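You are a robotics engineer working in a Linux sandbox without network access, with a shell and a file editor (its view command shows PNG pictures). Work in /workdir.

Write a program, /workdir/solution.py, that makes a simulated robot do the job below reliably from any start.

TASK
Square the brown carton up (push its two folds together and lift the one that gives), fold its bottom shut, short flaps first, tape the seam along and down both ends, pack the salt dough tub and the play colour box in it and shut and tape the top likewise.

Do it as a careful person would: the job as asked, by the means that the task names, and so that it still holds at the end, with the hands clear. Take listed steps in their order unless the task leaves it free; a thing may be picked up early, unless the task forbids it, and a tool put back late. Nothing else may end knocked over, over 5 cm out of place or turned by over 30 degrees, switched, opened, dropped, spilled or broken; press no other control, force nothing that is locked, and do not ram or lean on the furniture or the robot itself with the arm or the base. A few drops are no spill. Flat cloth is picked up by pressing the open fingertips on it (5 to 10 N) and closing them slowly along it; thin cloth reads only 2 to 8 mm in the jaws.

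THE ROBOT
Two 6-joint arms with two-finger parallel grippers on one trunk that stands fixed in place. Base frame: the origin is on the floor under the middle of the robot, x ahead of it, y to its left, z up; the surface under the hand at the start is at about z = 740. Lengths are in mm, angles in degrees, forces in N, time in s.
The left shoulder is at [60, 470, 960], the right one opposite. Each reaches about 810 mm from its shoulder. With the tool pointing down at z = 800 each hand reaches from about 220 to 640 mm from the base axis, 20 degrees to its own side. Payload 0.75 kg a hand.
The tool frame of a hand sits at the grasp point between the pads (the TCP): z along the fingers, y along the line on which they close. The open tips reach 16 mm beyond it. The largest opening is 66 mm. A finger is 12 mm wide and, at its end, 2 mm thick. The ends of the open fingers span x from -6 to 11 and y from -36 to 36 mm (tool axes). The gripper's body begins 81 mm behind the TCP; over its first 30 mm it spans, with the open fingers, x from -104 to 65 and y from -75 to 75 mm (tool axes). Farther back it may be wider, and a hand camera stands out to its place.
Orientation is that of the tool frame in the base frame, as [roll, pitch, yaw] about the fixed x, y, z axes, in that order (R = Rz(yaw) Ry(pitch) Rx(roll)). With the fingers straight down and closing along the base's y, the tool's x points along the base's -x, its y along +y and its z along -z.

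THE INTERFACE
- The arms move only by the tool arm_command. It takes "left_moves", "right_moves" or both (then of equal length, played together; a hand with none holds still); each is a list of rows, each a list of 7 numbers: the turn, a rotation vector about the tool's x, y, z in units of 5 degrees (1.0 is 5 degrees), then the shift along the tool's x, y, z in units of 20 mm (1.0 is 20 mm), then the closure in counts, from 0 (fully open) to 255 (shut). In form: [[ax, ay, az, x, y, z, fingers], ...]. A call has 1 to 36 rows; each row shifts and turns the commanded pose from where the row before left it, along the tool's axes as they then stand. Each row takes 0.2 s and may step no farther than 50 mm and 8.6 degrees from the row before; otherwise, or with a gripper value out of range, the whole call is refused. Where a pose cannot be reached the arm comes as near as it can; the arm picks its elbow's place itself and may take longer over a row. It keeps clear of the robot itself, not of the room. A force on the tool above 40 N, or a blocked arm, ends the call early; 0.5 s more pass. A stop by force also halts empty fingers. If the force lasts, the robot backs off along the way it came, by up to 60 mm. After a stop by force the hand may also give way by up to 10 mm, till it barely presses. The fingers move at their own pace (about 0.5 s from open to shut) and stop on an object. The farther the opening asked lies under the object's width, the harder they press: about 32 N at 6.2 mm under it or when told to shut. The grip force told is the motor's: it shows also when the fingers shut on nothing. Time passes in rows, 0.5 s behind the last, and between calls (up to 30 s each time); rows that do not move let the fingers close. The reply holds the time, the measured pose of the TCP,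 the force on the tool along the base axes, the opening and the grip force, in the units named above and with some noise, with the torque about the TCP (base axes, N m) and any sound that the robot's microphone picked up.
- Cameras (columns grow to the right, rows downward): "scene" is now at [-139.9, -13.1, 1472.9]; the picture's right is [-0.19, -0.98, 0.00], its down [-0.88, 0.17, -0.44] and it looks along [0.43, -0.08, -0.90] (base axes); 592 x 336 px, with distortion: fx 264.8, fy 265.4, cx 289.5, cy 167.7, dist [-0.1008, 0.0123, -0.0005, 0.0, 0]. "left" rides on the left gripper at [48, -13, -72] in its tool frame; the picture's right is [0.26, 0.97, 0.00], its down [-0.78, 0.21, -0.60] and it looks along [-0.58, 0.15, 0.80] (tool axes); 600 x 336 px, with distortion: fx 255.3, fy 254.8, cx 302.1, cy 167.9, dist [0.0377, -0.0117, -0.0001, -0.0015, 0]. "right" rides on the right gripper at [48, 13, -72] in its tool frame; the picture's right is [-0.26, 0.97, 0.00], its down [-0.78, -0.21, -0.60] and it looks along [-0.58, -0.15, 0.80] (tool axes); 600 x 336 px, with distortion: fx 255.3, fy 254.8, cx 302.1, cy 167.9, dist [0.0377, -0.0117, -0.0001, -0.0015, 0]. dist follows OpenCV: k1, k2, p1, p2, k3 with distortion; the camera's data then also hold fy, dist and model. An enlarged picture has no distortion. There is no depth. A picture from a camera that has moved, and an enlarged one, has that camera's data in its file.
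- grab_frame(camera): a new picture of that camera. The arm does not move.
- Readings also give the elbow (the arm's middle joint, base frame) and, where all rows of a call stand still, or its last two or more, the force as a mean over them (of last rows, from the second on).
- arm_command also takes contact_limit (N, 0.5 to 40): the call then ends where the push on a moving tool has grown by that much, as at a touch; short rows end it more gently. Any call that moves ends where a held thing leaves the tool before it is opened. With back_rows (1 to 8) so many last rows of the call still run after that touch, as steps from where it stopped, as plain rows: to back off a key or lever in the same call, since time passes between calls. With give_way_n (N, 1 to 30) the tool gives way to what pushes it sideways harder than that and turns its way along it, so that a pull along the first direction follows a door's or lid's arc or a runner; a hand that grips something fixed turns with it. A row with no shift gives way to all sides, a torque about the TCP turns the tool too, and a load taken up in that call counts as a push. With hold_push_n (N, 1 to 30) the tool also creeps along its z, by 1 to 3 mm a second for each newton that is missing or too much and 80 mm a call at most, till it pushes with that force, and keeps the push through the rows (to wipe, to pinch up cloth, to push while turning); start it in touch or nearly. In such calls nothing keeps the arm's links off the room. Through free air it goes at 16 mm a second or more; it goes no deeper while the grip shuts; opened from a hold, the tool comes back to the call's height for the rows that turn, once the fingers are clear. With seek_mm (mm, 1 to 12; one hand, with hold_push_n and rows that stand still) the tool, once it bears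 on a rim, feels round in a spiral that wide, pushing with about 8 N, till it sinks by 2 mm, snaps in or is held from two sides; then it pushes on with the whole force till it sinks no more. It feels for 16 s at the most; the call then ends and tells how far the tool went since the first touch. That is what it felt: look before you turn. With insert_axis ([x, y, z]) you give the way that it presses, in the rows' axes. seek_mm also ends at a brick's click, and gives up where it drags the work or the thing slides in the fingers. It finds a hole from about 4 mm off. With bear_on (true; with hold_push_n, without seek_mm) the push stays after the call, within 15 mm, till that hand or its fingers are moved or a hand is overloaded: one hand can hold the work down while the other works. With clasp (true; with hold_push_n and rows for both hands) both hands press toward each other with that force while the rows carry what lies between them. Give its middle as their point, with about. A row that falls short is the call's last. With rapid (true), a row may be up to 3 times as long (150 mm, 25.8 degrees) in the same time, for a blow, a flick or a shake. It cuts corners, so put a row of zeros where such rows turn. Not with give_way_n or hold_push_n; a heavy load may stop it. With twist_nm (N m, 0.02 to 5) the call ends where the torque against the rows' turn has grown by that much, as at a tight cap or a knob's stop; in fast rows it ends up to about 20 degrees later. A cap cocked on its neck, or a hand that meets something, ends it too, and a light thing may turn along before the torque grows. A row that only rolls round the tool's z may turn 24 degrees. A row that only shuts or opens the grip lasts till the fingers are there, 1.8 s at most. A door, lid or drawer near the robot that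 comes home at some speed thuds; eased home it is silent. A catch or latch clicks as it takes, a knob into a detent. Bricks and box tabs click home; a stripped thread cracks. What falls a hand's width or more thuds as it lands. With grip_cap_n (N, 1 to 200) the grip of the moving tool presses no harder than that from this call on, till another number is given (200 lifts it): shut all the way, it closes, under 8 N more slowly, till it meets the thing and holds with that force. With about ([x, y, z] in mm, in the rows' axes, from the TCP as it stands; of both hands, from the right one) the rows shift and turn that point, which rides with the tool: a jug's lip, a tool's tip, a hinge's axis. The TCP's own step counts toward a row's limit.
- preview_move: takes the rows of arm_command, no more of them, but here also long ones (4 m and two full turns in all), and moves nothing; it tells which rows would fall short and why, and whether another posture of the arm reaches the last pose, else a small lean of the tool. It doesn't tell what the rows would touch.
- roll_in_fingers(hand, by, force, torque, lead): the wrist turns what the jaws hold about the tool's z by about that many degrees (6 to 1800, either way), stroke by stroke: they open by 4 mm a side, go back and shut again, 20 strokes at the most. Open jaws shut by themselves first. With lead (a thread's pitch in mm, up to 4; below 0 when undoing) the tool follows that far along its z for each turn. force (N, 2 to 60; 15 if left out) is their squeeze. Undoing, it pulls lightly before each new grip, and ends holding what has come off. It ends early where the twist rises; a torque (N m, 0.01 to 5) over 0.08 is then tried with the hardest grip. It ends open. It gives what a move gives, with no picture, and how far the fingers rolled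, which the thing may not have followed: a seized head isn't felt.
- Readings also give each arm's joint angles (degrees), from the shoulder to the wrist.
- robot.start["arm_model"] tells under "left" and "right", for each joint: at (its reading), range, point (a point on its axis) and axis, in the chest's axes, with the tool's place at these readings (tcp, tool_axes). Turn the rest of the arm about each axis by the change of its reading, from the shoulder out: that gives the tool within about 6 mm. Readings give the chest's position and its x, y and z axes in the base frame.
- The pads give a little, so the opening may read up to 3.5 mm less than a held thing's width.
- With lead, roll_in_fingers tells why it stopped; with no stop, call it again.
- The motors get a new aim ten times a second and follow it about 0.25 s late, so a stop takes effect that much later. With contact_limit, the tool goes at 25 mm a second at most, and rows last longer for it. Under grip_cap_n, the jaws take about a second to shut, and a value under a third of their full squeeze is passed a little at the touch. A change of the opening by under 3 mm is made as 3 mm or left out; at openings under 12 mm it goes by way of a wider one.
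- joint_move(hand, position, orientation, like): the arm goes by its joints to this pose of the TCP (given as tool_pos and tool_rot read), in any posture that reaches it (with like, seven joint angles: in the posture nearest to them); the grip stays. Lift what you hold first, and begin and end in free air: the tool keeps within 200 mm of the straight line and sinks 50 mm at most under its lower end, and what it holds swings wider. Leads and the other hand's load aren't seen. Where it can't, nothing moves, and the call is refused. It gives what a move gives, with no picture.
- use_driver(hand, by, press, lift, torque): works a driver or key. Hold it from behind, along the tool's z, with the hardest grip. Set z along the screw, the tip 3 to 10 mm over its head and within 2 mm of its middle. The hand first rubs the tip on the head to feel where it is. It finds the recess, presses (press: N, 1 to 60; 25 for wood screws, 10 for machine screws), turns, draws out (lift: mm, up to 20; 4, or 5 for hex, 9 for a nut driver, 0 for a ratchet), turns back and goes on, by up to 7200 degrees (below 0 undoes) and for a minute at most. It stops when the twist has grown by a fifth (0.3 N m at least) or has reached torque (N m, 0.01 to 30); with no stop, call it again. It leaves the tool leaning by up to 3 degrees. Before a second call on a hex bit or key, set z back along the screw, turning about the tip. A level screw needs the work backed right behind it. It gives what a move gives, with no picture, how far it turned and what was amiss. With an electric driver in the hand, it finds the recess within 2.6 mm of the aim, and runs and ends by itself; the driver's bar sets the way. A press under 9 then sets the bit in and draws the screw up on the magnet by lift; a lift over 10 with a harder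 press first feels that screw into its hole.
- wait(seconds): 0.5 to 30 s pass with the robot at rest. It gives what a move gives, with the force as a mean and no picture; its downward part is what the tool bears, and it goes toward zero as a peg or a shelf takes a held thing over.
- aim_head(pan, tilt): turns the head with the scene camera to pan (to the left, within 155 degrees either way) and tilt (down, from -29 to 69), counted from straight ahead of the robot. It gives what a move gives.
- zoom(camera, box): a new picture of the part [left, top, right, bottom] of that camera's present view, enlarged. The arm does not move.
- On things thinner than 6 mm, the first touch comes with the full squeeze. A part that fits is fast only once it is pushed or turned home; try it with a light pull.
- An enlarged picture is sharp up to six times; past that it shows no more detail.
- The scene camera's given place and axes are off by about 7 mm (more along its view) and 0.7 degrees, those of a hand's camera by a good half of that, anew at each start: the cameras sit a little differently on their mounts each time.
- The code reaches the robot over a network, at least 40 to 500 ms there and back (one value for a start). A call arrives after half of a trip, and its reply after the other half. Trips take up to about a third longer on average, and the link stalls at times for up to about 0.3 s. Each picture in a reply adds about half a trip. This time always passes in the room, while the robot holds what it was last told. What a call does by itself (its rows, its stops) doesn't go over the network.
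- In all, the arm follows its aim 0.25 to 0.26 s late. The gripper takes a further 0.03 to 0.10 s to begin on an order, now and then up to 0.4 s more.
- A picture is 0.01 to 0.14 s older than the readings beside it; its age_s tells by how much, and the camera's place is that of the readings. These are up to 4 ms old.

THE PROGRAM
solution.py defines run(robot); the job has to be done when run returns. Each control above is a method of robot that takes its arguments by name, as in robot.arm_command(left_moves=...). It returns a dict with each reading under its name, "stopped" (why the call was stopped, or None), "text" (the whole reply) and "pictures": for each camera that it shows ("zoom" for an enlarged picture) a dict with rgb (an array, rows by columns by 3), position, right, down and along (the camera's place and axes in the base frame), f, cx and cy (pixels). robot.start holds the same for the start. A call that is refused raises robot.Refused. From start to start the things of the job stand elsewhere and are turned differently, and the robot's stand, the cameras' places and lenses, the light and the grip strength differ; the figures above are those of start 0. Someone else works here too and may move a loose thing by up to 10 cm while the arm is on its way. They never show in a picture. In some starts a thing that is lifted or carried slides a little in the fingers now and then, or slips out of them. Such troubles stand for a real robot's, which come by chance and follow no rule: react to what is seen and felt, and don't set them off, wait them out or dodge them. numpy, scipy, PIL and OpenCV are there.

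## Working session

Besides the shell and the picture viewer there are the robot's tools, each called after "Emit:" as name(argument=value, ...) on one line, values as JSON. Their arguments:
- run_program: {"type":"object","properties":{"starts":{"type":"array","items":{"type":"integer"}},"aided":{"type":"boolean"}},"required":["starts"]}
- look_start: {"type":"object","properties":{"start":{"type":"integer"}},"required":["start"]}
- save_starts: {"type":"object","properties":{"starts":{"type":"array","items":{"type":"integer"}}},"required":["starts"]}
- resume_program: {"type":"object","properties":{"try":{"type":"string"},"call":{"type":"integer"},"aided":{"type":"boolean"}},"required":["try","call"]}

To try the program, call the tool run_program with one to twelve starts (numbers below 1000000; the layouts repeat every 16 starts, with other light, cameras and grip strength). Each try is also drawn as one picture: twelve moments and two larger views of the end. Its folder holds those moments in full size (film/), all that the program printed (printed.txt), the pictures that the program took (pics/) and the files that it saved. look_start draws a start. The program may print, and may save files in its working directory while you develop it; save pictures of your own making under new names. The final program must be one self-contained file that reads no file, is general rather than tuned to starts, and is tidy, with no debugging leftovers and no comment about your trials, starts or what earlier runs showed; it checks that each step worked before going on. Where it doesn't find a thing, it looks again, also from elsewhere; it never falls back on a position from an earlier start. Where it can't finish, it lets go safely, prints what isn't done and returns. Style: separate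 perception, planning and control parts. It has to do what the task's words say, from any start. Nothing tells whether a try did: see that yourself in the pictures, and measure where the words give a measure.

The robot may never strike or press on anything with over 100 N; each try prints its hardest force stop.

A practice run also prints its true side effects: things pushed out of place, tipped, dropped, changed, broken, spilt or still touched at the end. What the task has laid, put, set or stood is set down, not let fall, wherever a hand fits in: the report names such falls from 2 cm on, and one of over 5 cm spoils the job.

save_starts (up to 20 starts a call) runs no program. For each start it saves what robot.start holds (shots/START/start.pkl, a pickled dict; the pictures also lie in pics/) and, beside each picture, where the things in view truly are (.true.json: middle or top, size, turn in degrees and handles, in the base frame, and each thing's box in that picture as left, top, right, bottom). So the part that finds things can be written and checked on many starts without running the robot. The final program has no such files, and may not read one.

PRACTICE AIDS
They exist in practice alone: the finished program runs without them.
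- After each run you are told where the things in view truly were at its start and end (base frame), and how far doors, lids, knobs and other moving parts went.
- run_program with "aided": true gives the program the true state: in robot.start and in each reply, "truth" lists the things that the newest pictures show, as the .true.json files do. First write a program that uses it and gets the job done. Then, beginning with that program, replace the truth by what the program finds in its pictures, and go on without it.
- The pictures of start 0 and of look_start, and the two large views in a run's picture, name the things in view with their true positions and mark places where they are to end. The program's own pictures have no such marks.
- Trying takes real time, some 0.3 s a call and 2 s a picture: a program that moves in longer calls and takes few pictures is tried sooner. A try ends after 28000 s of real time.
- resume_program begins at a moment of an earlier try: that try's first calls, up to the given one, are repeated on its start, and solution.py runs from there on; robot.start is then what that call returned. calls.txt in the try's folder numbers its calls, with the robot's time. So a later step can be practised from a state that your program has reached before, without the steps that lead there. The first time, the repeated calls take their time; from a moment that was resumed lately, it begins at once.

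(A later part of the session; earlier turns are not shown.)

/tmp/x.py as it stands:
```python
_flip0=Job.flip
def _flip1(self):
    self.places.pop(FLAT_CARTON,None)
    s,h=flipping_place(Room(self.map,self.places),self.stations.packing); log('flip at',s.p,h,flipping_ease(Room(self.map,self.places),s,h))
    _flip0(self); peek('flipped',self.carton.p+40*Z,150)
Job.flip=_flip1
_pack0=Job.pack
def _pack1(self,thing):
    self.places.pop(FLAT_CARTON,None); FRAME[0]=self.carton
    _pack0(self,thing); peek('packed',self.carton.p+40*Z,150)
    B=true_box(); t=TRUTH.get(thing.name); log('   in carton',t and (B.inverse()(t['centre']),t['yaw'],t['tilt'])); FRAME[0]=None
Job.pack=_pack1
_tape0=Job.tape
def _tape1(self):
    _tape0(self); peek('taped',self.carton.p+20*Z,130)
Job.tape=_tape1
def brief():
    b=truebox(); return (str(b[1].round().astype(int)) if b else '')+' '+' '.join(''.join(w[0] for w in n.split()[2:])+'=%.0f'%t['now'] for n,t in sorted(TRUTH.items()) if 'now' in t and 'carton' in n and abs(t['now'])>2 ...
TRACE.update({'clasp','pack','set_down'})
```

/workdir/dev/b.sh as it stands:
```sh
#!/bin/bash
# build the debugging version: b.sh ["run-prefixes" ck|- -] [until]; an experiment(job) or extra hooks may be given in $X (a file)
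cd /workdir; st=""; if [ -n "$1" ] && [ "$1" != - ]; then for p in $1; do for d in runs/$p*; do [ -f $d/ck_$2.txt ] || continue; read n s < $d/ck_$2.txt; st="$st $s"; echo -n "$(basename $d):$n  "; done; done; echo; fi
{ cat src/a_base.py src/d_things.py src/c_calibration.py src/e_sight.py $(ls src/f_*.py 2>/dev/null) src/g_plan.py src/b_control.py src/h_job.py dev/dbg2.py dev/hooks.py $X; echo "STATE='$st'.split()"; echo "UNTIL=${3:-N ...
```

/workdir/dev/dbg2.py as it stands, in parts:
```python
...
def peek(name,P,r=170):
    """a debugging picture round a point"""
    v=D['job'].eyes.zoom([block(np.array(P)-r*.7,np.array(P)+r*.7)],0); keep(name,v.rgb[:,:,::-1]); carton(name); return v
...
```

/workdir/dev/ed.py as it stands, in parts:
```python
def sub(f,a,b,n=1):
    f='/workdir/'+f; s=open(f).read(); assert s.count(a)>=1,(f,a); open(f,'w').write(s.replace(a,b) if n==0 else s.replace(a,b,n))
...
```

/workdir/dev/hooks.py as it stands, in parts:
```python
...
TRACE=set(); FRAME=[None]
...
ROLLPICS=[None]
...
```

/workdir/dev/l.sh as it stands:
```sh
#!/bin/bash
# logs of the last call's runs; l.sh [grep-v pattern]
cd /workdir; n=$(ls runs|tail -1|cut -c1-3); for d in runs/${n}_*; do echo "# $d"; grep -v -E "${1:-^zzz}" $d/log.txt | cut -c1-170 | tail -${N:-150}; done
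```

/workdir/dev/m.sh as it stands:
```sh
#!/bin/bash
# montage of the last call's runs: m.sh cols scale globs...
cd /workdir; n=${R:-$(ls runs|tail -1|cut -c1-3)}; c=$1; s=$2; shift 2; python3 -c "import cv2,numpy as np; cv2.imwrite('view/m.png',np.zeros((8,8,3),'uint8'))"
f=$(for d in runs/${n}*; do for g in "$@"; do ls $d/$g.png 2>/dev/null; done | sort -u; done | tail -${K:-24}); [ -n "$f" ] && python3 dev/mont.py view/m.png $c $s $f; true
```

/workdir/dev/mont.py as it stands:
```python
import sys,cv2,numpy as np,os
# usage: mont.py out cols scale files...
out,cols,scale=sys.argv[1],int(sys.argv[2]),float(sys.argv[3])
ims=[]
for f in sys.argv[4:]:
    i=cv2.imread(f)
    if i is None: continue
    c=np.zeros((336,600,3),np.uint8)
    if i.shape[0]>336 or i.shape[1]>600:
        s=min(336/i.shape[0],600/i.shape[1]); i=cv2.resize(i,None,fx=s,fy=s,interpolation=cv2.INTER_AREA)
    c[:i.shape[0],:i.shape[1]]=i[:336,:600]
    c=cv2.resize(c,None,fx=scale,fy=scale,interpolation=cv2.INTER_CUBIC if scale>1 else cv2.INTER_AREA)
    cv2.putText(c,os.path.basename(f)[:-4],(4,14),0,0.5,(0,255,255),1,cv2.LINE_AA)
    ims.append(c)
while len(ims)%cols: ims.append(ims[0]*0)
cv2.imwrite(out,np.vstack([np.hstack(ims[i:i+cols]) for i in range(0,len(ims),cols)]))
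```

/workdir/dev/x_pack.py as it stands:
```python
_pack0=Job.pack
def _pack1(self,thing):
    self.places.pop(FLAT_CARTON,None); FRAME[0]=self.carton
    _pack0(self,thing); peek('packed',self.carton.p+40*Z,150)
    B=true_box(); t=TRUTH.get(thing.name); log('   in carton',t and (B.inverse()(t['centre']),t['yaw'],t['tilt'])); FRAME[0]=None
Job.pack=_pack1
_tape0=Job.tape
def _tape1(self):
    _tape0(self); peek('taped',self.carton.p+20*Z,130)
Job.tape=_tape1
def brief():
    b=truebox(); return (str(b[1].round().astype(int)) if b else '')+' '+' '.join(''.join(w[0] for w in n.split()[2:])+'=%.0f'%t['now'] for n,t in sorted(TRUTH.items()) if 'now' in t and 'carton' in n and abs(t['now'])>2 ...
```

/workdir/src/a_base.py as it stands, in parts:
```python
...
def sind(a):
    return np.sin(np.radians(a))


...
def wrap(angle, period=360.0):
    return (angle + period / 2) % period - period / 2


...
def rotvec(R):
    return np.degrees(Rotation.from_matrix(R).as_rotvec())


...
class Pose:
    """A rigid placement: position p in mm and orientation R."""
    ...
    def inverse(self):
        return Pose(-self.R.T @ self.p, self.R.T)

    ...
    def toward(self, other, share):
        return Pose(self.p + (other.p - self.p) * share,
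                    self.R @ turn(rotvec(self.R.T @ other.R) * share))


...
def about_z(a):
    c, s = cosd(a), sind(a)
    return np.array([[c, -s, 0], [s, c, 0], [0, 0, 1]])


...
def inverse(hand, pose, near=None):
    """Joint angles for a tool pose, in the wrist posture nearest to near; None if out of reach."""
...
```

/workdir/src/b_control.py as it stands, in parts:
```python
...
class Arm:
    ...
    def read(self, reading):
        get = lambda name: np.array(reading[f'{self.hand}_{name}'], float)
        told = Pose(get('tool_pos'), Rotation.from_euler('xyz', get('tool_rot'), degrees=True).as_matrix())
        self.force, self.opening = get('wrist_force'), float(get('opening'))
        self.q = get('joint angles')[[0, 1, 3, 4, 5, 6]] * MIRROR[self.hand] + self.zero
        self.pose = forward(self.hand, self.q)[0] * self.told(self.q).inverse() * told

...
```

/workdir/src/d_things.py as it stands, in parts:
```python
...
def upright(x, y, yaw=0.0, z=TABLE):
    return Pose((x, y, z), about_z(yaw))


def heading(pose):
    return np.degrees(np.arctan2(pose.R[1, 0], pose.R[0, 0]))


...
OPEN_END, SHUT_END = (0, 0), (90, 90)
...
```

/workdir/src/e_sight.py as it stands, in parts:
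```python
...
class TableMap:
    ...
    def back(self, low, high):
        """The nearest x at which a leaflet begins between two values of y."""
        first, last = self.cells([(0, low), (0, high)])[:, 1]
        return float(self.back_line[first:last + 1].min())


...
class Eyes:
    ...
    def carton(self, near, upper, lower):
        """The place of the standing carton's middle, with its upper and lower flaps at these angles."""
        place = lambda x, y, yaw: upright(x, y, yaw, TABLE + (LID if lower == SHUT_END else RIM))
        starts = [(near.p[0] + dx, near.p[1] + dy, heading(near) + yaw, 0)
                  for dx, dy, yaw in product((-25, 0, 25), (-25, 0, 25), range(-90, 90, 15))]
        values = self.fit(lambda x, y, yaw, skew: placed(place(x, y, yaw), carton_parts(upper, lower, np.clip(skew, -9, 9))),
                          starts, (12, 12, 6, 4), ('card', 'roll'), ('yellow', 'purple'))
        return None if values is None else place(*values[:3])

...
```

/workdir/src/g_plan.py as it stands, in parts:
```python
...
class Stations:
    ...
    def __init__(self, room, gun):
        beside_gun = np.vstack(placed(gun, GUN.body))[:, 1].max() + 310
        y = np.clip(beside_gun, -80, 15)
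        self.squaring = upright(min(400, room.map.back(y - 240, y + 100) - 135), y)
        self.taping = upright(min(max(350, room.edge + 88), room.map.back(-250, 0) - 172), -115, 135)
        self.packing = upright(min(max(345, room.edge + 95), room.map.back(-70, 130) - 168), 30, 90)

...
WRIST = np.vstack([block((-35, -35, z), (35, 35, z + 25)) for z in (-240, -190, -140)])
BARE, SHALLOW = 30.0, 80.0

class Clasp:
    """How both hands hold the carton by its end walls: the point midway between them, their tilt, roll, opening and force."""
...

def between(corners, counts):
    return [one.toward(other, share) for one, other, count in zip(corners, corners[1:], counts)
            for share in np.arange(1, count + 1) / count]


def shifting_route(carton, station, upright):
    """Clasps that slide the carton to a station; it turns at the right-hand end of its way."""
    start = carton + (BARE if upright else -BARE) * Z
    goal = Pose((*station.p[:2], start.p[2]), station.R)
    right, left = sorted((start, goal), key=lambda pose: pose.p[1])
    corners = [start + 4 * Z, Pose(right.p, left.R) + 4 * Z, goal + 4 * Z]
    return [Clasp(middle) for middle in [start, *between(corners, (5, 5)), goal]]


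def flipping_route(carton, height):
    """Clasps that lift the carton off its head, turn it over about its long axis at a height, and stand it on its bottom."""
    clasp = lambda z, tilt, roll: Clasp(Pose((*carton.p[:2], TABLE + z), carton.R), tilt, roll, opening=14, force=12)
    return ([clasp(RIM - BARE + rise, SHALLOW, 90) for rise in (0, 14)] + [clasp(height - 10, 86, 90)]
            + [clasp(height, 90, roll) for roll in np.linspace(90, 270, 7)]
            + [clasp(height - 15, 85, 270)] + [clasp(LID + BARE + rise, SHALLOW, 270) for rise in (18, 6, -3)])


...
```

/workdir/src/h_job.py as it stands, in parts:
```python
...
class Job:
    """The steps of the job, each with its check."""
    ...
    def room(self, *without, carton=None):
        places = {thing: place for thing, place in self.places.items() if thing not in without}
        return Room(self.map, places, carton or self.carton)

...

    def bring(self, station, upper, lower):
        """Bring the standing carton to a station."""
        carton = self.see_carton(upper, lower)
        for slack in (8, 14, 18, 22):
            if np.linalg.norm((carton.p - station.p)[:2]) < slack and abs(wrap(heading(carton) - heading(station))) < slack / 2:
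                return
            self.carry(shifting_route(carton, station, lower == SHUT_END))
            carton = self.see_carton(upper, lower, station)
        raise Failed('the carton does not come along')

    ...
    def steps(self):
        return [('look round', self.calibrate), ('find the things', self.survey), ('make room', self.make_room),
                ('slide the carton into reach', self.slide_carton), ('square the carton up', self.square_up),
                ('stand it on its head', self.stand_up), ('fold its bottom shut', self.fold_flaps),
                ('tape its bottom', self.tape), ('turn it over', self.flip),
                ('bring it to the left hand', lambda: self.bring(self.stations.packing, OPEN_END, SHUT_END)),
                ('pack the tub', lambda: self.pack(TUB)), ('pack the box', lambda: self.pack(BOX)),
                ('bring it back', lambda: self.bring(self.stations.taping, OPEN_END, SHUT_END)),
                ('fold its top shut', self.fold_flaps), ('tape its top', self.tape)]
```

```bash
cd /workdir; N=70 dev/l.sh 'heard: rip|^   T'; dev/m.sh 3 0.6 '*flipped' '*crash' '*carton'
```

```text
# runs/108_start0
flip at [345. -82. 740.] 140 1.3032532439603983
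   317 fit carton [ 341.2 -115.8  136.8    5.8] ('true', array([ 348.8, -114.4,  859. ,  136. ]))
319 :1675 L[244 -27 853] e[-1 -1 0] F[0 -2 4] R[437 -206 854] e[0 0 4] F[2 0 3] [349 -114 859 136] t90
320 :1675 L[252 -33 837] e[0 0 4] F[-3 8 3] R[429 -200 835] e[-1 -1 4] F[2 1 3] [349 -114 859 136] t90
324 :1675 L[261 -44 831] e[-2 -1 -1] F[-5 12 2] R[419 -189 831] e[0 0 0] F[12 4 -1] [348 -111 859 139] t90
325 :1675 L[261 -44 832] e[-2 -1 -1] F[-7 14 1] R[419 -188 831] e[0 0 0] F[8 -1 -3] [348 -112 859 139] t90
326 :1675 L[262 -44 831] e[-2 -2 -1] F[-7 14 3] R[419 -189 831] e[0 0 0] F[11 -3 -4] [348 -112 859 139] t90
327 :1675 L[276 -31 836] e[0 0 -1] F[0 -7 -4] R[406 -200 835] e[0 0 0] F[12 0 -4] [344 -115 859 131] t90
328 :1675 L[292 -22 837] e[1 -1 0] F[2 -6 -4] R[391 -211 835] e[0 -1 0] F[12 -2 -2] [344 -116 859 121] t90
329 :1675 L[309 -17 840] e[3 -2 3] F[-8 15 2] R[377 -218 834] e[2 -2 0] F[11 -4 -3] [350 -114 859 112] t90
330 :1675 L[323 -10 834] e[1 -1 -1] F[-9 15 1] R[358 -220 834] e[0 -1 -1] F[9 -4 -3] [351 -111 859 102] t90
331 :1675 L[340 -9 836] e[0 -1 -1] F[-8 14 2] R[342 -222 836] e[1 0 0] F[8 -4 -3] [348 -111 859 93] t90
332 :1675 L[341 -4 836] e[-1 -2 -1] F[7 -4 -2] R[342 -216 834] e[1 -1 0] F[-5 -10 2] [348 -105 859 93] t90
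333 :1675 L[342 3 836] e[-1 -2 -2] F[7 -5 -3] R[344 -209 835] e[2 -2 0] F[-6 -11 2] [348 -99 859 92] t90
334 :1675 L[343 10 837] e[-1 -2 -1] F[7 -4 -3] R[343 -202 834] e[1 -1 0] F[-7 -12 1] [348 -92 859 92] t90
335 :1675 L[344 17 837] e[-1 -2 0] F[8 -4 -4] R[346 -195 834] e[3 -2 -1] F[-5 -12 1] [348 -85 859 92] t90
336 :1675 L[345 25 836] e[-1 -2 -1] F[7 -5 -2] R[344 -188 834] e[1 -1 -1] F[-6 -12 1] [348 -77 859 93] t90
337 :1675 L[347 25 832] e[1 -1 -2] F[1 6 4] R[345 -187 832] e[2 0 1] F[-2 -9 4] [348 -76 859 93] t90
338 :1675 L[347 26 831] e[3 0 -3] F[2 2 2] R[345 -187 830] e[1 0 0] F[1 -1 4] [348 -76 859 93] t90
339 :1675 L[345 42 839] e[0 -2 0] F[6 -8 -3] R[343 -205 836] e[0 0 0] F[6 5 -4] [348 -76 859 93] t90
340 :1675 L[345 56 954] e[0 -3 0] F[1 -1 -4] R[346 -224 950] e[1 0 -1] F[-1 0 -6] [348 -76 859 93] t90
   343 fit carton [339.5 -79.8  92.6   2.3] ('true', array([347.7, -76.2, 859. ,  93. ]))
345 :1675 L[338 50 849] e[2 0 -3] F[-4 3 5] R[349 -210 850] e[1 0 1] F[-4 -2 4] [348 -76 859 93] t90
346 :1675 L[338 40 830] e[2 0 -2] F[-4 4 6] R[348 -199 830] e[1 0 0] F[-4 -2 4] [348 -76 859 93] t90
349 :1675 L[339 25 834] e[2 0 3] F[-7 13 7] R[349 -186 830] e[2 -1 0] F[-5 -9 4] [351 -76 859 93] t90
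350 :1675 L[341 25 834] e[3 0 3] F[-5 15 4] R[351 -186 830] e[4 -1 0] F[-4 -12 4] [353 -77 859 93] t90
351 :1675 L[341 25 834] e[3 0 3] F[-7 20 5] R[351 -186 830] e[4 -1 0] F[-2 -16 3] [353 -77 859 93] t90
352 :1675 L[336 25 846] e[-1 -1 0] F[4 7 -8] R[349 -186 843] e[2 -1 -1] F[6 -10 -7] [350 -77 871 94] t90
353 :1675 L[338 25 872] e[0 0 -1] F[4 8 -8] R[347 -184 869] e[1 -1 -2] F[6 -10 -7] [350 -75 898 93] t90
354 :1675 L[339 25 884] e[2 1 1] F[-4 15 5] R[348 -183 880] e[2 0 -2] F[-4 -12 5] [351 -75 909 93] t90
355 :1675 L[338 25 882] e[2 1 1] F[1 12 4] R[349 -183 879] e[4 0 -2] F[1 -10 2] [375 -74 940 94] t120
356 :1675 L[334 24 879] e[0 0 -1] F[2 11 1] R[343 -185 877] e[0 -1 -3] F[0 -11 1] [407 -74 953 93] t150
357 :1675 L[333 24 879] e[-1 0 -2] F[4 7 -5] R[342 -184 877] e[-1 -1 -4] F[-3 -11 2] [302 -80 948 93] t179
358 :1675 L[334 24 883] e[0 0 1] F[3 12 -7] R[342 -184 881] e[-1 -1 0] F[3 -12 -9] [334 -78 927 93] t149
359 :1675 L[335 24 884] e[2 0 3] F[4 7 -4] R[342 -184 882] e[0 -1 1] F[1 -12 1] [350 -77 892 92] t119
360 :1675 L[334 24 883] e[3 1 2] F[4 9 -7] R[343 -183 882] e[1 0 2] F[1 -13 3] [345 -76 852 92] t89
361 :1675 L[332 25 867] e[2 1 2] F[5 7 -9] R[340 -184 864] e[-1 0 -1] F[5 -11 -8] [343 -76 834 92] t89
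362 :1675 L[333 25 842] e[3 0 3] F[-5 15 5] R[342 -186 839] e[-1 -1 -1] F[-4 -14 5] [344 -77 810 92] t89
363 :1675 L[334 25 829] e[5 0 2] F[-4 16 6] R[343 -185 827] e[1 0 -1] F[-4 -15 4] [346 -76 797 92] t89
364 :1675 L[334 26 820] e[6 0 1] F[-4 16 7] R[343 -185 821] e[1 0 2] F[-4 -13 8] [345 -77 790 92] t90
365 :1675 L[334 26 820] e[7 1 1] F[2 4 -1] R[343 -185 821] e[2 0 3] F[-2 -7 6] [345 -77 790 92] t90
366 :1675 L[327 43 826] e[0 0 2] F[4 -3 -7] R[341 -201 822] e[-1 2 0] F[4 2 -8] [344 -77 790 93] t90
367 :1675 L[330 60 957] e[0 0 4] F[4 -4 -6] R[343 -218 949] e[-1 2 -2] F[-1 1 -6] [344 -77 790 93] t90
   370 fit carton [335.8 -78.7  92.1  -0.2] ('true', array([344.3, -76.8, 790. ,  93. ]))
== ck 9 call 372 t=661
   373 fit carton [335.2 -79.   92.7   0.3] ('true', array([344.3, -76.8, 790. ,  93. ]))
375 :1675 L[328 51 845] e[-1 -1 1] F[1 -2 4] R[340 -209 842] e[-1 1 0] F[1 0 4] [344 -77 790 93] t90
376 :1675 L[329 39 827] e[0 -3 3] F[-4 6 3] R[338 -201 821] e[-3 0 -2] F[-5 -4 2] [344 -77 790 93] t90
378 :1675 L[331 29 824] e[0 1 0] F[-5 9 2] R[344 -184 824] e[4 1 1] F[-5 -8 2] [343 -74 790 91] t90
379 :1675 L[331 29 825] e[1 1 0] F[-6 11 2] R[344 -184 824] e[4 1 1] F[-3 -8 1] [343 -74 790 91] t90
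380 :1675 L[331 29 825] e[1 1 0] F[-6 12 1] R[345 -183 824] e[5 2 1] F[0 -8 2] [343 -74 790 91] t90
381 :1675 L[330 29 827] e[-1 1 -2] F[-1 5 -5] R[344 -183 828] e[4 2 1] F[8 -3 -4] [342 -73 790 90] t90
382 :1675 L[331 28 830] e[-2 1 1] F[-6 11 0] R[338 -185 826] e[3 2 0] F[8 -1 -3] [343 -74 790 89] t90
383 :1675 L[335 27 830] e[0 0 2] F[-7 12 2] R[337 -186 826] e[3 1 0] F[9 -3 -4] [344 -76 790 89] t90
384 :1675 L[334 26 829] e[-1 0 1] F[-7 13 2] R[337 -186 827] e[4 1 0] F[7 -4 -4] [344 -76 790 89] t90
385 :1675 L[335 26 829] e[0 -1 1] F[-6 13 2] R[335 -186 827] e[3 0 1] F[7 -3 -4] [344 -76 790 88] t90
386 :1675 L[336 50 825] e[-1 0 -2] F[6 -2 -4] R[339 -163 826] e[5 1 0] F[-5 -12 1] [344 -52 790 88] t90
387 :1675 L[339 72 829] e[-1 1 0] F[6 -2 -3] R[340 -141 826] e[4 2 0] F[-6 -13 2] [344 -30 790 88] t90
388 :1675 L[340 92 829] e[-2 0 0] F[7 -2 -3] R[340 -120 826] e[3 1 -1] F[-6 -13 1] [344 -10 790 88] t90
389 :1675 L[343 114 829] e[-2 0 0] F[7 -2 -3] R[344 -98 828] e[4 1 1] F[-5 -14 2] [344 12 790 88] t90
390 :1675 L[344 136 828] e[-3 0 -1] F[7 0 -3] R[343 -76 827] e[2 1 1] F[-5 -15 1] [344 34 790 88] t90
391 :1675 L[344 137 823] e[-4 1 -2] F[0 5 4] R[344 -76 824] e[2 2 2] F[-5 -13 3] [344 35 790 88] t90
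392 :1675 L[350 139 826] e[2 3 0] F[-3 5 2] R[345 -74 821] e[2 3 0] F[-7 -8 2] [345 37 790 88] t90
393 :1675 L[348 156 831] e[0 2 0] F[5 -6 -2] R[345 -94 827] e[3 2 1] F[6 7 -4] [345 37 790 88] t90
394 :1675 L[347 173 955] e[2 1 1] F[2 -2 -3] R[347 -110 953] e[2 2 2] F[-1 0 -6] [345 37 790 88] t90
   397 fit carton [336.9  31.8  87.5  -2.6] ('true', array([345.3,  36.5, 790. ,  88. ]))
== ck 10 call 398 t=702
DONE 701.9
```

View /workdir/view/m.png

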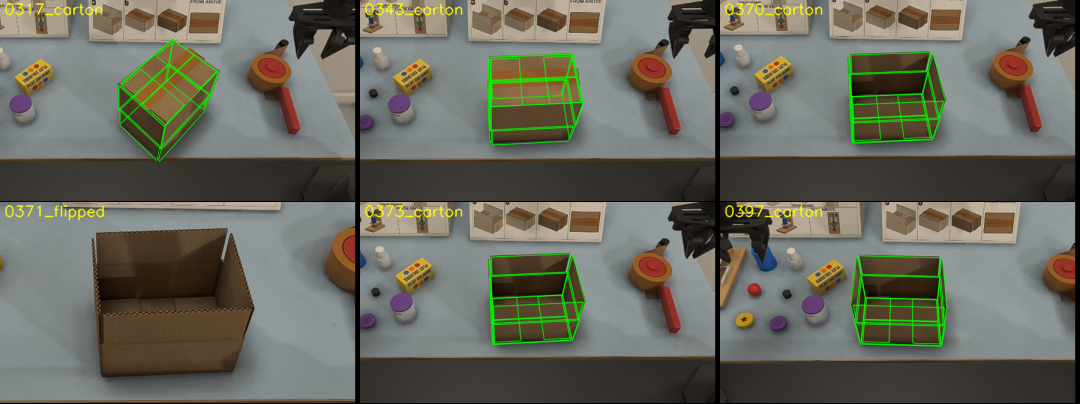

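```bash
cd /workdir; cp dev/x_pack.py /tmp/x.py; echo "TRACE.update({'pack','set_down'})" >> /tmp/x.py; X=/tmp/x.py dev/b.sh 108 10 13
```

```text
108_start0:398  
```

Emit:
resume_program(try="108_start0", call=398, aided=true)

```text
start 0: the program ran to its end; ended at 957 s after 152 calls; force stops 0; side effects: none; picture: runs/109_start0/film.png
truly, at the start (base frame, mm): brown carton middle [472.0, -96.0, 742.0], turned -92.0 degrees; salt dough tub middle [300.0, 72.0, 771.0], turned 142.0 degrees; brown carton inside top [430.0, -95.0, 813.0], turned -92.0 degrees; play colour box middle [466.0, 128.0, 765.0], turned -179.0 degrees; brown carton back bottom flap middle [384.0, -233.0, 751.0], turned to 0.0 degrees (shut 90.0, open 0.0); brown carton front bottom flap middle [388.0, -93.0, 742.0], turned to 0.0 degrees (shut 90.0, open 0.0); brown carton left bottom flap middle [393.0, -63.0, 748.0], turned to 0.0 degrees (shut 90.0, open 0.0); brown carton back wall middle [468.0, -236.0, 751.0], turned to 178.0 degrees (shut 90.0, open 0.0); brown carton left wall middle [473.0, -66.0, 748.0], turned to 2.0 degrees (shut 90.0, open 0.0); noodle die middle [328.0, 350.0, 747.0], turned 90.0 degrees; pin cap middle [423.0, 350.0, 749.0], turned 90.0 degrees; brown carton back top flap middle [551.0, -238.0, 751.0], turned to 0.0 degrees (shut 90.0, open 0.0); brown carton left top flap middle [552.0, -68.0, 748.0], turned to 0.0 degrees (shut 90.0, open 0.0); brown carton front top flap middle [555.0, -98.0, 742.0], turned to 0.0 degrees (shut 90.0, open 0.0); press piston middle [528.0, 345.0, 777.0], turned 90.0 degrees; red tape gun middle [436.0, -430.0, 769.0], turned 5.0 degrees
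truly, at the end (base frame, mm): brown carton middle [439.0, -45.0, 790.0], turned -50.0 degrees; salt dough tub middle [355.0, -35.0, 779.0], turned -99.0 degrees; play colour box middle [403.0, -93.0, 771.0], turned -140.0 degrees; noodle die middle [328.0, 350.0, 747.0], turned 90.0 degrees; red tape gun middle [439.0, -436.0, 769.0], turned -4.0 degrees; pin cap middle [423.0, 350.0, 749.0], turned 90.0 degrees; star die middle [338.0, 440.0, 747.0], turned 90.0 degrees; lever knob middle [433.0, 440.0, 757.0], turned 90.0 degrees; brown carton right top flap middle [452.0, -171.0, 870.0], turned to -0.0 degrees (shut 90.0, open 0.0); brown carton back top flap middle [334.0, -141.0, 874.0], turned to 1.1 degrees (shut 90.0, open 0.0); press piston middle [528.0, 345.0, 777.0], turned 90.0 degrees; press barrel middle [538.0, 435.0, 775.0], turned 90.0 degrees; brown carton right wall middle [452.0, -171.0, 790.0], turned to 87.5 degrees (shut 90.0, open 0.0); brown carton back wall middle [333.0, -142.0, 790.0], turned to 92.5 degrees (shut 90.0, open 0.0); press stand middle [486.0, 565.0, 837.0], turned -90.0 degrees; brown carton right bottom flap middle [428.0, -145.0, 746.0], turned to 89.7 degrees (shut 90.0, open 0.0)
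truly, parts that move: brown carton back bottom flap turns from 90 (shut) to 0 (open) degrees: 0 at the start, 0 to 90.4 on the way, 89.8 at the end; brown carton front bottom flap turns from 90 (shut) to 0 (open) degrees: 0 at the start, 0 to 90.3 on the way, 89.8 at the end; brown carton left bottom flap turns from 90 (shut) to 0 (open) degrees: 0 at the start, 0 to 90 on the way, 89.6 at the end; brown carton back wall turns from 90 (shut) to 0 (open) degrees: 178 at the start, 92.4 to 178 on the way, 92.5 at the end; brown carton left wall turns from 90 (shut) to 0 (open) degrees: 2 at the start, 2 to 87.6 on the way, 87.5 at the end; brown carton back top flap turns from 90 (shut) to 0 (open) degrees: 0 at the start, 0 to 1.2 on the way, 1.1 at the end; brown carton left top flap turns from 90 (shut) to 0 (open) degrees: 0 at the start, 0 to 0 on the way, 0 at the end; brown carton front top flap turns from 90 (shut) to 0 (open) degrees: 0 at the start, -0.8 to 1 on the way, -0.7 at the end
```

```bash
cd /workdir; N=70 dev/l.sh 'heard: rip|^   T'; dev/m.sh 3 0.6 '*packed' '*crash' '*carton' '*tub' '*box'
```

```text
# runs/109_start0
   399 see tub S [351.5 253.8   0. ]  err [-1.5 -0.2 -0. ]
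   401 see tub H [350.7 252.1   0. ]  err [-2.3 -1.9 -0. ]
408 :1738 L[223 -8 180] e[3 -4 2] F[0 -1 -7] [345 37 790 88] t90
   409 fit carton [336.6  32.9  86.7  -3.8] ('true', array([345.3,  36.5, 790. ,  88. ]))
410 :1741 L[45 -24 196] e[-1 0 2] F[13 7 -5] [345 37 790 88] t90
411 :1742 L[44 -24 85] e[-3 0 2] F[0 -1 1] [345 37 790 88] t90
412 :1743 L[47 -26 84] e[1 -2 0] F[-11 -5 -4] [345 37 790 88] t90
413 :1743 L[49 -25 81] e[2 -1 -2] F[-11 -8 -4] [345 37 790 88] t90
414 :1743 L[45 -25 87] e[-1 0 4] F[-5 -4 -5] [345 37 790 88] t90
415 :1310 L[46 -23 23] e[0 1 0] F[3 1 2] [345 37 790 88] t90
418 :1746 L[43 -23 163] e[-3 0 1] F[-1 0 -5] [345 37 790 88] t90
   in carton (array([ 50., -13., -11.]), -139.0, 0)
== ck 11 call 423 t=747
   424 see box S [463.  240.2 135.9]  err [-4.  -1.8 -0.1]
   426 see box H [461.8 241.4 136.6]  err [-5.2 -0.6  0.6]
432 :1738 L[205 -130 167] e[2 -2 -1] F[1 0 -7] [345 37 790 88] t90
   433 fit carton [336.5  33.   87.2  -3.7] ('true', array([345.3,  36.5, 790. ,  88. ]))
434 :1741 L[-9 -32 178] e[0 0 0] F[11 5 -4] [345 37 790 88] t90
435 :1742 L[-10 -32 66] e[-1 0 -2] F[-1 -1 2] [345 37 790 88] t90
436 :1743 L[-8 -32 64] e[2 0 -4] F[-10 -8 -4] [345 37 790 88] t90
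437 :1743 L[-10 -32 68] e[0 0 0] F[-1 -2 -7] [345 37 790 88] t90
438 :1310 L[-10 -31 11] e[0 1 5] F[-1 -1 2] [345 37 790 88] t90
439 :1311 L[-10 -33 6] e[0 -1 -1] F[9 5 1] [345 37 790 88] t90
442 :1746 L[-16 -35 143] e[-2 -1 -4] F[-1 -2 -5] [345 37 790 88] t90
   in carton (array([-14.1, -12.2, -20. ]), 178.0, 5)
== ck 12 call 447 t=791
   448 fit carton [336.7  32.3  86.7  -3.5] ('true', array([345.3,  36.5, 790. ,  88. ]))
   474 fit carton [377.8 -95.2 130.7   1. ] ('true', array([385. , -93.1, 790. , 130. ]))
   499 fit carton [377.5 -93.1 131.4   0.8] ('true', array([384. , -91.1, 790. , 130. ]))
   525 fit carton [378.  -93.6 131.5   1.2] ('true', array([385. , -91.1, 790. , 130. ]))
   549 fit carton [377.6 -93.3 131.3   0.5] ('true', array([384. , -91.1, 790. , 130. ]))
CRASH Failed('the carton does not come along') [('<lambda>', 1758), ('bring', 1721)]
```

View /workdir/view/m.png

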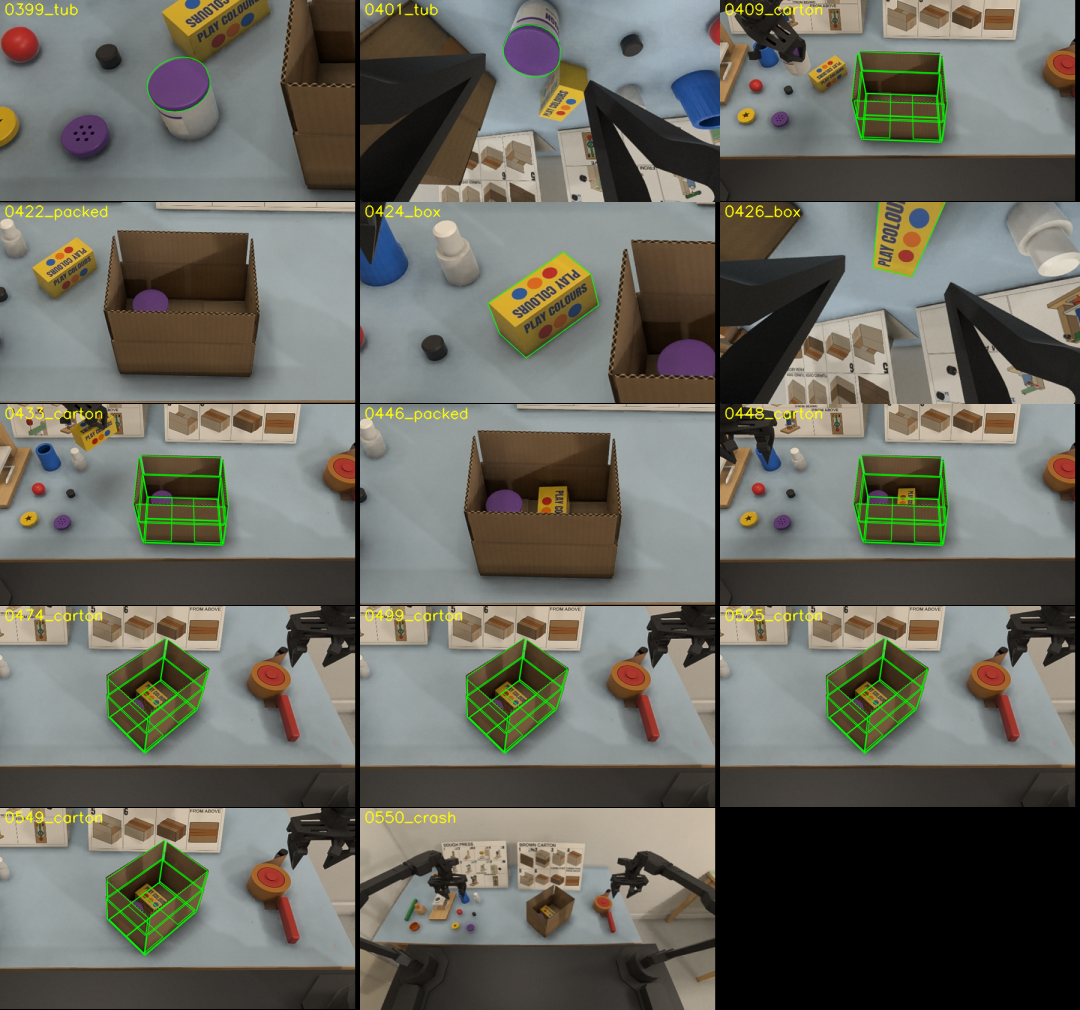

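```bash
cd /workdir
python3 - <<'E'
exec(open('/workdir/dev/ed.py').read())
between('src/g_plan.py','def shifting_route','def flipping_route','''def shifting_route(carton, station, height, pivot):
    """Clasps at a height that slide the carton to a station: only along its length, and turning about its weight's place."""
    corners = [Pose(carton(pivot, 0, height + 4), carton.R)]
    goal = Pose((*station(pivot, 0, 0)[:2], corners[0].p[2]), station.R)
    aside = goal.inverse()(corners[0].p)[1]
    if abs(aside) > 12 and abs(wrap(heading(carton) - heading(goal))) < 20:
        corners.append(Pose(corners[0].p, about_z(100 if heading(goal) > 112 else 120)))
    crossing = sind(heading(corners[-1]) - heading(goal))
    if abs(crossing) > 0.25:
        corners.append(corners[-1] - corners[-1].R @ X * aside / crossing)
    corners += [Pose(corners[-1].p, goal.R), goal]
    return [Clasp(place - place.R @ X * pivot) for place in between(corners, 25, 9)]


''')
between('src/g_plan.py','def between(','def shifting_route','''def between(corners, step, spin):
    """Poses through some corners, no farther apart than a step and a spin."""
    poses = corners[:1]
    for one, other in zip(corners, corners[1:]):
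        count = np.ceil(max(np.linalg.norm(other.p - one.p) / step, np.linalg.norm(rotvec(one.R.T @ other.R)) / spin))
        poses += [one.toward(other, share) for share in np.arange(1, count + 1) / max(count, 1)]
    return poses


''')
sub('src/g_plan.py','BARE, SHALLOW = 30.0, 80.0','BARE, SHALLOW, CONTENTS = 30.0, 80.0, 42.0')
sub('src/g_plan.py',"upright(min(max(345, room.edge + 95), room.map.back(-70, 130) - 168), 30, 90)","upright(min(self.taping.p[0] - 5, room.map.back(-70, 130) - 168), 30, 90)")
sub('src/h_job.py','def bring(self, station, upper, lower):','def bring(self, station, upper, lower, pivot=0.0):')
sub('src/h_job.py','shifting_route(carton, station, lower == SHUT_END)','shifting_route(carton, station, BARE if lower == SHUT_END else -BARE, pivot)')
sub('src/h_job.py','self.bring(self.stations.taping, OPEN_END, SHUT_END)','self.bring(self.stations.taping, OPEN_END, SHUT_END, CONTENTS)')
sub('src/h_job.py','for slack in (8, 14, 18, 22):','for slack in (8, 16, 20, 24):')
sub('src/e_sight.py','return None if values is None else place(*values[:3])','return None if values is None else place(*values[:2], 112 + wrap(values[2] - 112, 180))')
E
cat dev/x_pack.py > /tmp/x.py; cat >> /tmp/x.py <<'E'
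TRACE.update({'fold_short_flaps','fold_long_flaps'})
_fs=Job.fold_short_flaps
def _fs1(self):
    FRAME[0]=self.carton; _fs(self); peek('short',self.carton.p+40*Z,150)
Job.fold_short_flaps=_fs1
_fl=Job.fold_long_flaps
def _fl1(self):
    _fl(self); peek('long',self.carton.p+40*Z,150)
Job.fold_long_flaps=_fl1
E
X=/tmp/x.py dev/b.sh 109 12 14
```

```text
109_start0:447  
```

Emit:
resume_program(try="109_start0", call=447, aided=true)

```text
start 0: the program ran to its end; ended at 970 s after 106 calls; force stops 0; side effects: parcel back top is still touched; parcel front top is still touched; picture: runs/110_start0/film.png
truly, at the start (base frame, mm): brown carton middle [472.0, -96.0, 742.0], turned -92.0 degrees; salt dough tub middle [300.0, 72.0, 771.0], turned 142.0 degrees; brown carton inside top [430.0, -95.0, 813.0], turned -92.0 degrees; play colour box middle [466.0, 128.0, 765.0], turned -179.0 degrees; brown carton back bottom flap middle [384.0, -233.0, 751.0], turned to 0.0 degrees (shut 90.0, open 0.0); brown carton front bottom flap middle [388.0, -93.0, 742.0], turned to 0.0 degrees (shut 90.0, open 0.0); brown carton left bottom flap middle [393.0, -63.0, 748.0], turned to 0.0 degrees (shut 90.0, open 0.0); brown carton back wall middle [468.0, -236.0, 751.0], turned to 178.0 degrees (shut 90.0, open 0.0); brown carton left wall middle [473.0, -66.0, 748.0], turned to 2.0 degrees (shut 90.0, open 0.0); noodle die middle [328.0, 350.0, 747.0], turned 90.0 degrees; pin cap middle [423.0, 350.0, 749.0], turned 90.0 degrees; brown carton back top flap middle [551.0, -238.0, 751.0], turned to 0.0 degrees (shut 90.0, open 0.0); brown carton left top flap middle [552.0, -68.0, 748.0], turned to 0.0 degrees (shut 90.0, open 0.0); brown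 carton front top flap middle [555.0, -98.0, 742.0], turned to 0.0 degrees (shut 90.0, open 0.0); press piston middle [528.0, 345.0, 777.0], turned 90.0 degrees; red tape gun middle [436.0, -430.0, 769.0], turned 5.0 degrees
truly, at the end (base frame, mm): brown carton middle [405.0, -74.0, 790.0], turned -46.0 degrees; salt dough tub middle [322.0, -66.0, 779.0], turned -96.0 degrees; play colour box middle [372.0, -123.0, 770.0], turned -136.0 degrees; brown carton left top flap middle [310.0, -78.0, 834.0], turned to 90.0 degrees (shut 90.0, open 0.0); brown carton left wall middle [284.0, -53.0, 790.0], turned to 87.5 degrees (shut 90.0, open 0.0); brown carton back top flap middle [331.0, -153.0, 838.0], turned to 90.3 degrees (shut 90.0, open 0.0); brown carton front top flap middle [379.0, -99.0, 838.0], turned to 90.3 degrees (shut 90.0, open 0.0); brown carton back wall middle [306.0, -178.0, 790.0], turned to 92.5 degrees (shut 90.0, open 0.0); brown carton right top flap middle [400.0, -175.0, 834.0], turned to 90.0 degrees (shut 90.0, open 0.0); brown carton right wall middle [426.0, -199.0, 790.0], turned to 87.5 degrees (shut 90.0, open 0.0); red tape gun middle [439.0, -436.0, 769.0], turned -4.0 degrees; carton leaflet middle [723.0, -116.0, 873.0], turned -91.0 degrees; noodle die middle [328.0, 350.0, 747.0], turned 90.0 degrees
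truly, parts that move: brown carton back bottom flap turns from 90 (shut) to 0 (open) degrees: 0 at the start, 0 to 89.9 on the way, 89.9 at the end; brown carton front bottom flap turns from 90 (shut) to 0 (open) degrees: 0 at the start, 0 to 90 on the way, 90 at the end; brown carton left bottom flap turns from 90 (shut) to 0 (open) degrees: 0 at the start, 0 to 89.7 on the way, 89.7 at the end; brown carton back wall turns from 90 (shut) to 0 (open) degrees: 178 at the start, 92.4 to 178 on the way, 92.5 at the end; brown carton left wall turns from 90 (shut) to 0 (open) degrees: 2 at the start, 2 to 87.6 on the way, 87.5 at the end; brown carton back top flap turns from 90 (shut) to 0 (open) degrees: 0 at the start, 0 to 90.3 on the way, 90.3 at the end; brown carton left top flap turns from 90 (shut) to 0 (open) degrees: 0 at the start, 0 to 98.4 on the way, 90 at the end; brown carton front top flap turns from 90 (shut) to 0 (open) degrees: 0 at the start, -0.8 to 90.3 on the way, 90.3 at the end
```

```bash
cd /workdir; N=70 dev/l.sh 'heard: rip|^   T'; dev/m.sh 2 0.8 '*short' '*crash' '*carton' '*long'
```

```text
# runs/110_start0
   448 fit carton [336.4  33.   87.2  -3.6] ('true', array([345.3,  36.5, 790. ,  88. ]))
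   476 fit carton [372.1 -98.1 133.2   0.8] ('true', array([379.7, -97. , 790. , 132. ]))
   504 fit carton [ 347.1 -123.3  134.9    0.1] ('true', array([ 354.5, -121.9,  790. ,  133. ]))
== ck 13 call 505 t=891
506 :1519 L[132 -54 139] e[0 0 -1] F[7 -3 0] R[-131 -32 141] e[-1 -2 2] F[6 13 -1] [355 -122 790 133] t90
507 :1520 L[127 -54 85] e[2 1 -1] F[-1 2 3] R[-123 -33 87] e[0 -3 2] F[-1 -1 3] [355 -122 790 133] t90
508 :1521 L[126 -54 85] e[0 0 -1] F[0 2 3] R[-124 -29 82] e[0 1 -2] F[-7 -13 -3] [355 -122 790 133] t90
509 :1521 R[-123 -28 83] e[1 2 -1] F[-5 -8 -4] [355 -122 790 133] t90
510 :1521 R[-124 -32 87] e[-1 -2 3] F[1 1 -5] [355 -122 790 133] t90
511 :1524 L[105 -56 93] e[-2 -2 0] F[8 -2 0] R[-106 -32 94] e[-1 -2 4] F[-8 -12 -4] [355 -122 790 133] t90
512 :1524 L[92 -57 91] e[0 -2 -1] F[14 -2 2] R[-92 -32 93] e[-2 -2 4] F[-10 -11 -1] [355 -122 790 133] ltf=15 rtf=18 t90
513 :1524 L[80 -54 81] e[1 1 -3] F[13 -2 3] R[-81 -30 84] e[-4 0 3] F[-8 -11 0] [355 -122 790 133] ltf=34 rtf=34 t90
514 :1524 L[69 -54 73] e[-1 1 0] F[10 -1 5] R[-70 -30 74] e[-1 0 5] F[-6 -12 1] [355 -122 790 133] ltf=51 rtf=52 t90
515 :1524 L[62 -54 62] e[-3 1 2] F[6 -1 7] R[-63 -30 63] e[2 0 7] F[-3 -8 4] [355 -122 790 133] ltf=71 rtf=68 t90
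516 :1524 L[64 -55 52] e[-2 -1 0] F[-5 2 8] R[-62 -30 51] e[4 0 3] F[1 -2 6] [355 -122 790 133] rtf=83 t90
517 :1526 R[-67 -27 41] e[-3 -3 8] F[1 -11 1] [355 -122 790 133] rtf=99 t90
518 :1526 R[-75 -20 27] e[-4 -2 6] F[1 -11 1] [355 -122 790 133] ltf=94 rtf=125 t90
519 :1526 R[-85 -16 19] e[-6 -1 6] F[2 -11 1] [355 -122 790 133] ltf=94 rtf=146 t90
521 :1528 L[66 -56 47] e[0 -2 -4] F[2 1 4] R[-68 -16 35] e[-3 -1 5] F[0 0 -4] [355 -122 790 133] ltf=98 rtf=110 t90
522 :1529 R[-67 -14 153] e[-3 1 3] F[-1 0 -5] [355 -122 790 133] ltf=98 t90
523 :1530 L[66 -57 53] e[0 -2 1] F[1 0 -2] [355 -121 790 133] t90
524 :1530 L[65 -55 52] e[0 -1 1] F[-1 0 6] [355 -122 790 133] t90
527 :1547 R[30 99 160] e[-2 0 0] F[-2 -9 1] [354 -124 790 134] t90
528 :1548 R[30 95 101] e[-2 0 -1] F[0 -1 4] [354 -124 790 134] t90
529 :1549 R[32 96 102] e[0 1 0] F[0 6 -1] [354 -124 790 134] t90
530 :1554 R[32 76 109] e[0 0 2] F[-2 9 0] L[66 -55 52] e[0 -1 0] F[1 -1 5] [354 -124 790 134] t90
531 :1554 R[31 62 108] e[-1 2 1] F[-1 13 3] L[66 -55 52] e[0 0 0] F[7 -8 3] [353 -124 790 134] btf=13 t90
532 :1554 R[30 48 103] e[-2 1 2] F[-1 11 4] L[66 -55 52] e[0 0 0] F[8 -8 5] [354 -123 790 134] btf=28 t90
533 :1554 R[30 37 95] e[-2 1 4] F[-1 2 8] L[66 -55 52] e[0 0 0] F[7 -7 5] [354 -124 790 134] btf=42 t90
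534 :1554 R[30 27 84] e[-2 -2 4] F[-1 -2 8] L[66 -55 52] e[0 0 0] F[3 -5 6] [354 -124 790 134] btf=57 t90
535 :1554 R[30 24 70] e[-2 -1 3] F[-1 2 8] L[66 -54 52] e[0 0 0] F[-2 -1 7] [353 -124 790 134] btf=71 t90
536 :1554 R[30 23 58] e[-2 -1 3] F[1 -5 8] L[66 -55 52] e[0 0 0] F[-2 0 6] [353 -124 790 134] btf=86 t90
537 :1555 R[31 25 53] e[-1 1 -2] F[-1 -6 9] [353 -124 790 134] t90
539 :1559 L[65 -51 108] e[-1 1 4] F[-1 0 -5] [353 -124 790 134] t90
540 :1563 L[65 -39 108] e[-1 4 3] F[10 -5 0] R[31 25 53] e[-1 1 -2] F[-1 -3 8] [353 -124 790 134] t90
541 :1563 L[65 -27 106] e[-1 1 2] F[11 -11 3] R[31 25 53] e[-1 1 -2] F[0 0 9] [353 -124 790 134] ftf=12 t90
542 :1563 L[65 -15 102] e[-1 1 4] F[10 -10 3] R[30 25 53] e[-2 1 -2] F[0 2 7] [353 -124 790 134] ftf=26 t90
543 :1563 L[66 -1 93] e[0 6 3] F[9 -8 6] R[30 25 53] e[-2 1 -2] F[1 1 9] [353 -124 790 134] ftf=44 t90
544 :1563 L[66 9 80] e[0 11 2] F[8 -5 6] R[31 25 53] e[-1 1 -2] F[-1 -1 9] [353 -124 790 134] ftf=62 t90
545 :1563 L[69 11 65] e[3 11 -2] F[1 -1 7] R[31 25 53] e[-1 1 -2] F[0 -2 8] [353 -124 790 134] ftf=78 t90
546 :1563 L[70 12 55] e[4 12 -2] F[4 0 12] R[31 25 53] e[-1 1 -2] F[1 -4 8] [353 -124 790 134] t90
547 :1564 L[70 12 55] e[4 12 -2] F[-3 4 14] [353 -124 790 134] t90
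548 :1566 R[22 44 98] e[0 0 3] F[1 -8 -3] [353 -124 790 134] t90
549 :1567 L[70 12 55] e[4 12 -2] F[-4 4 20] [353 -124 790 134] t90
== ck 14 call 553 t=970
DONE 969.7
```

View /workdir/view/m.png

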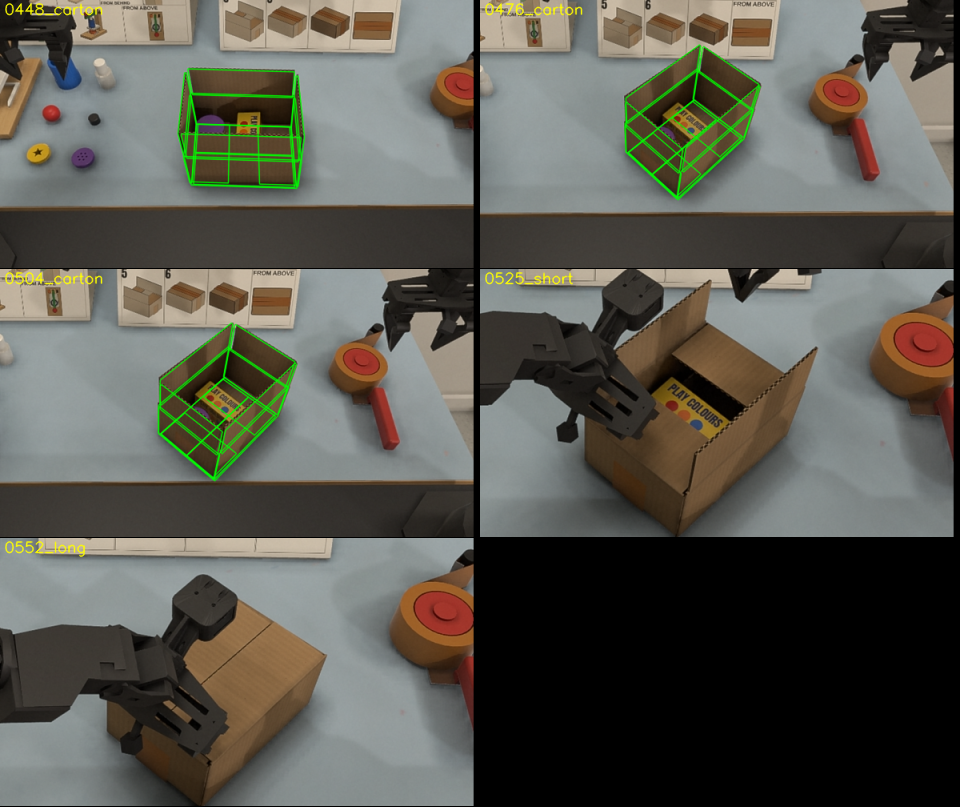

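```bash
cd /workdir; cat dev/x_pack.py > /tmp/x.py; cat >> /tmp/x.py <<'E'
ROLLPICS[0]=lambda a,z,l: 1 if (a in(-90,0,88) or z in(5,30)) else 0
E
X=/tmp/x.py dev/b.sh 110 14 15
```

```text
110_start0:553  
```

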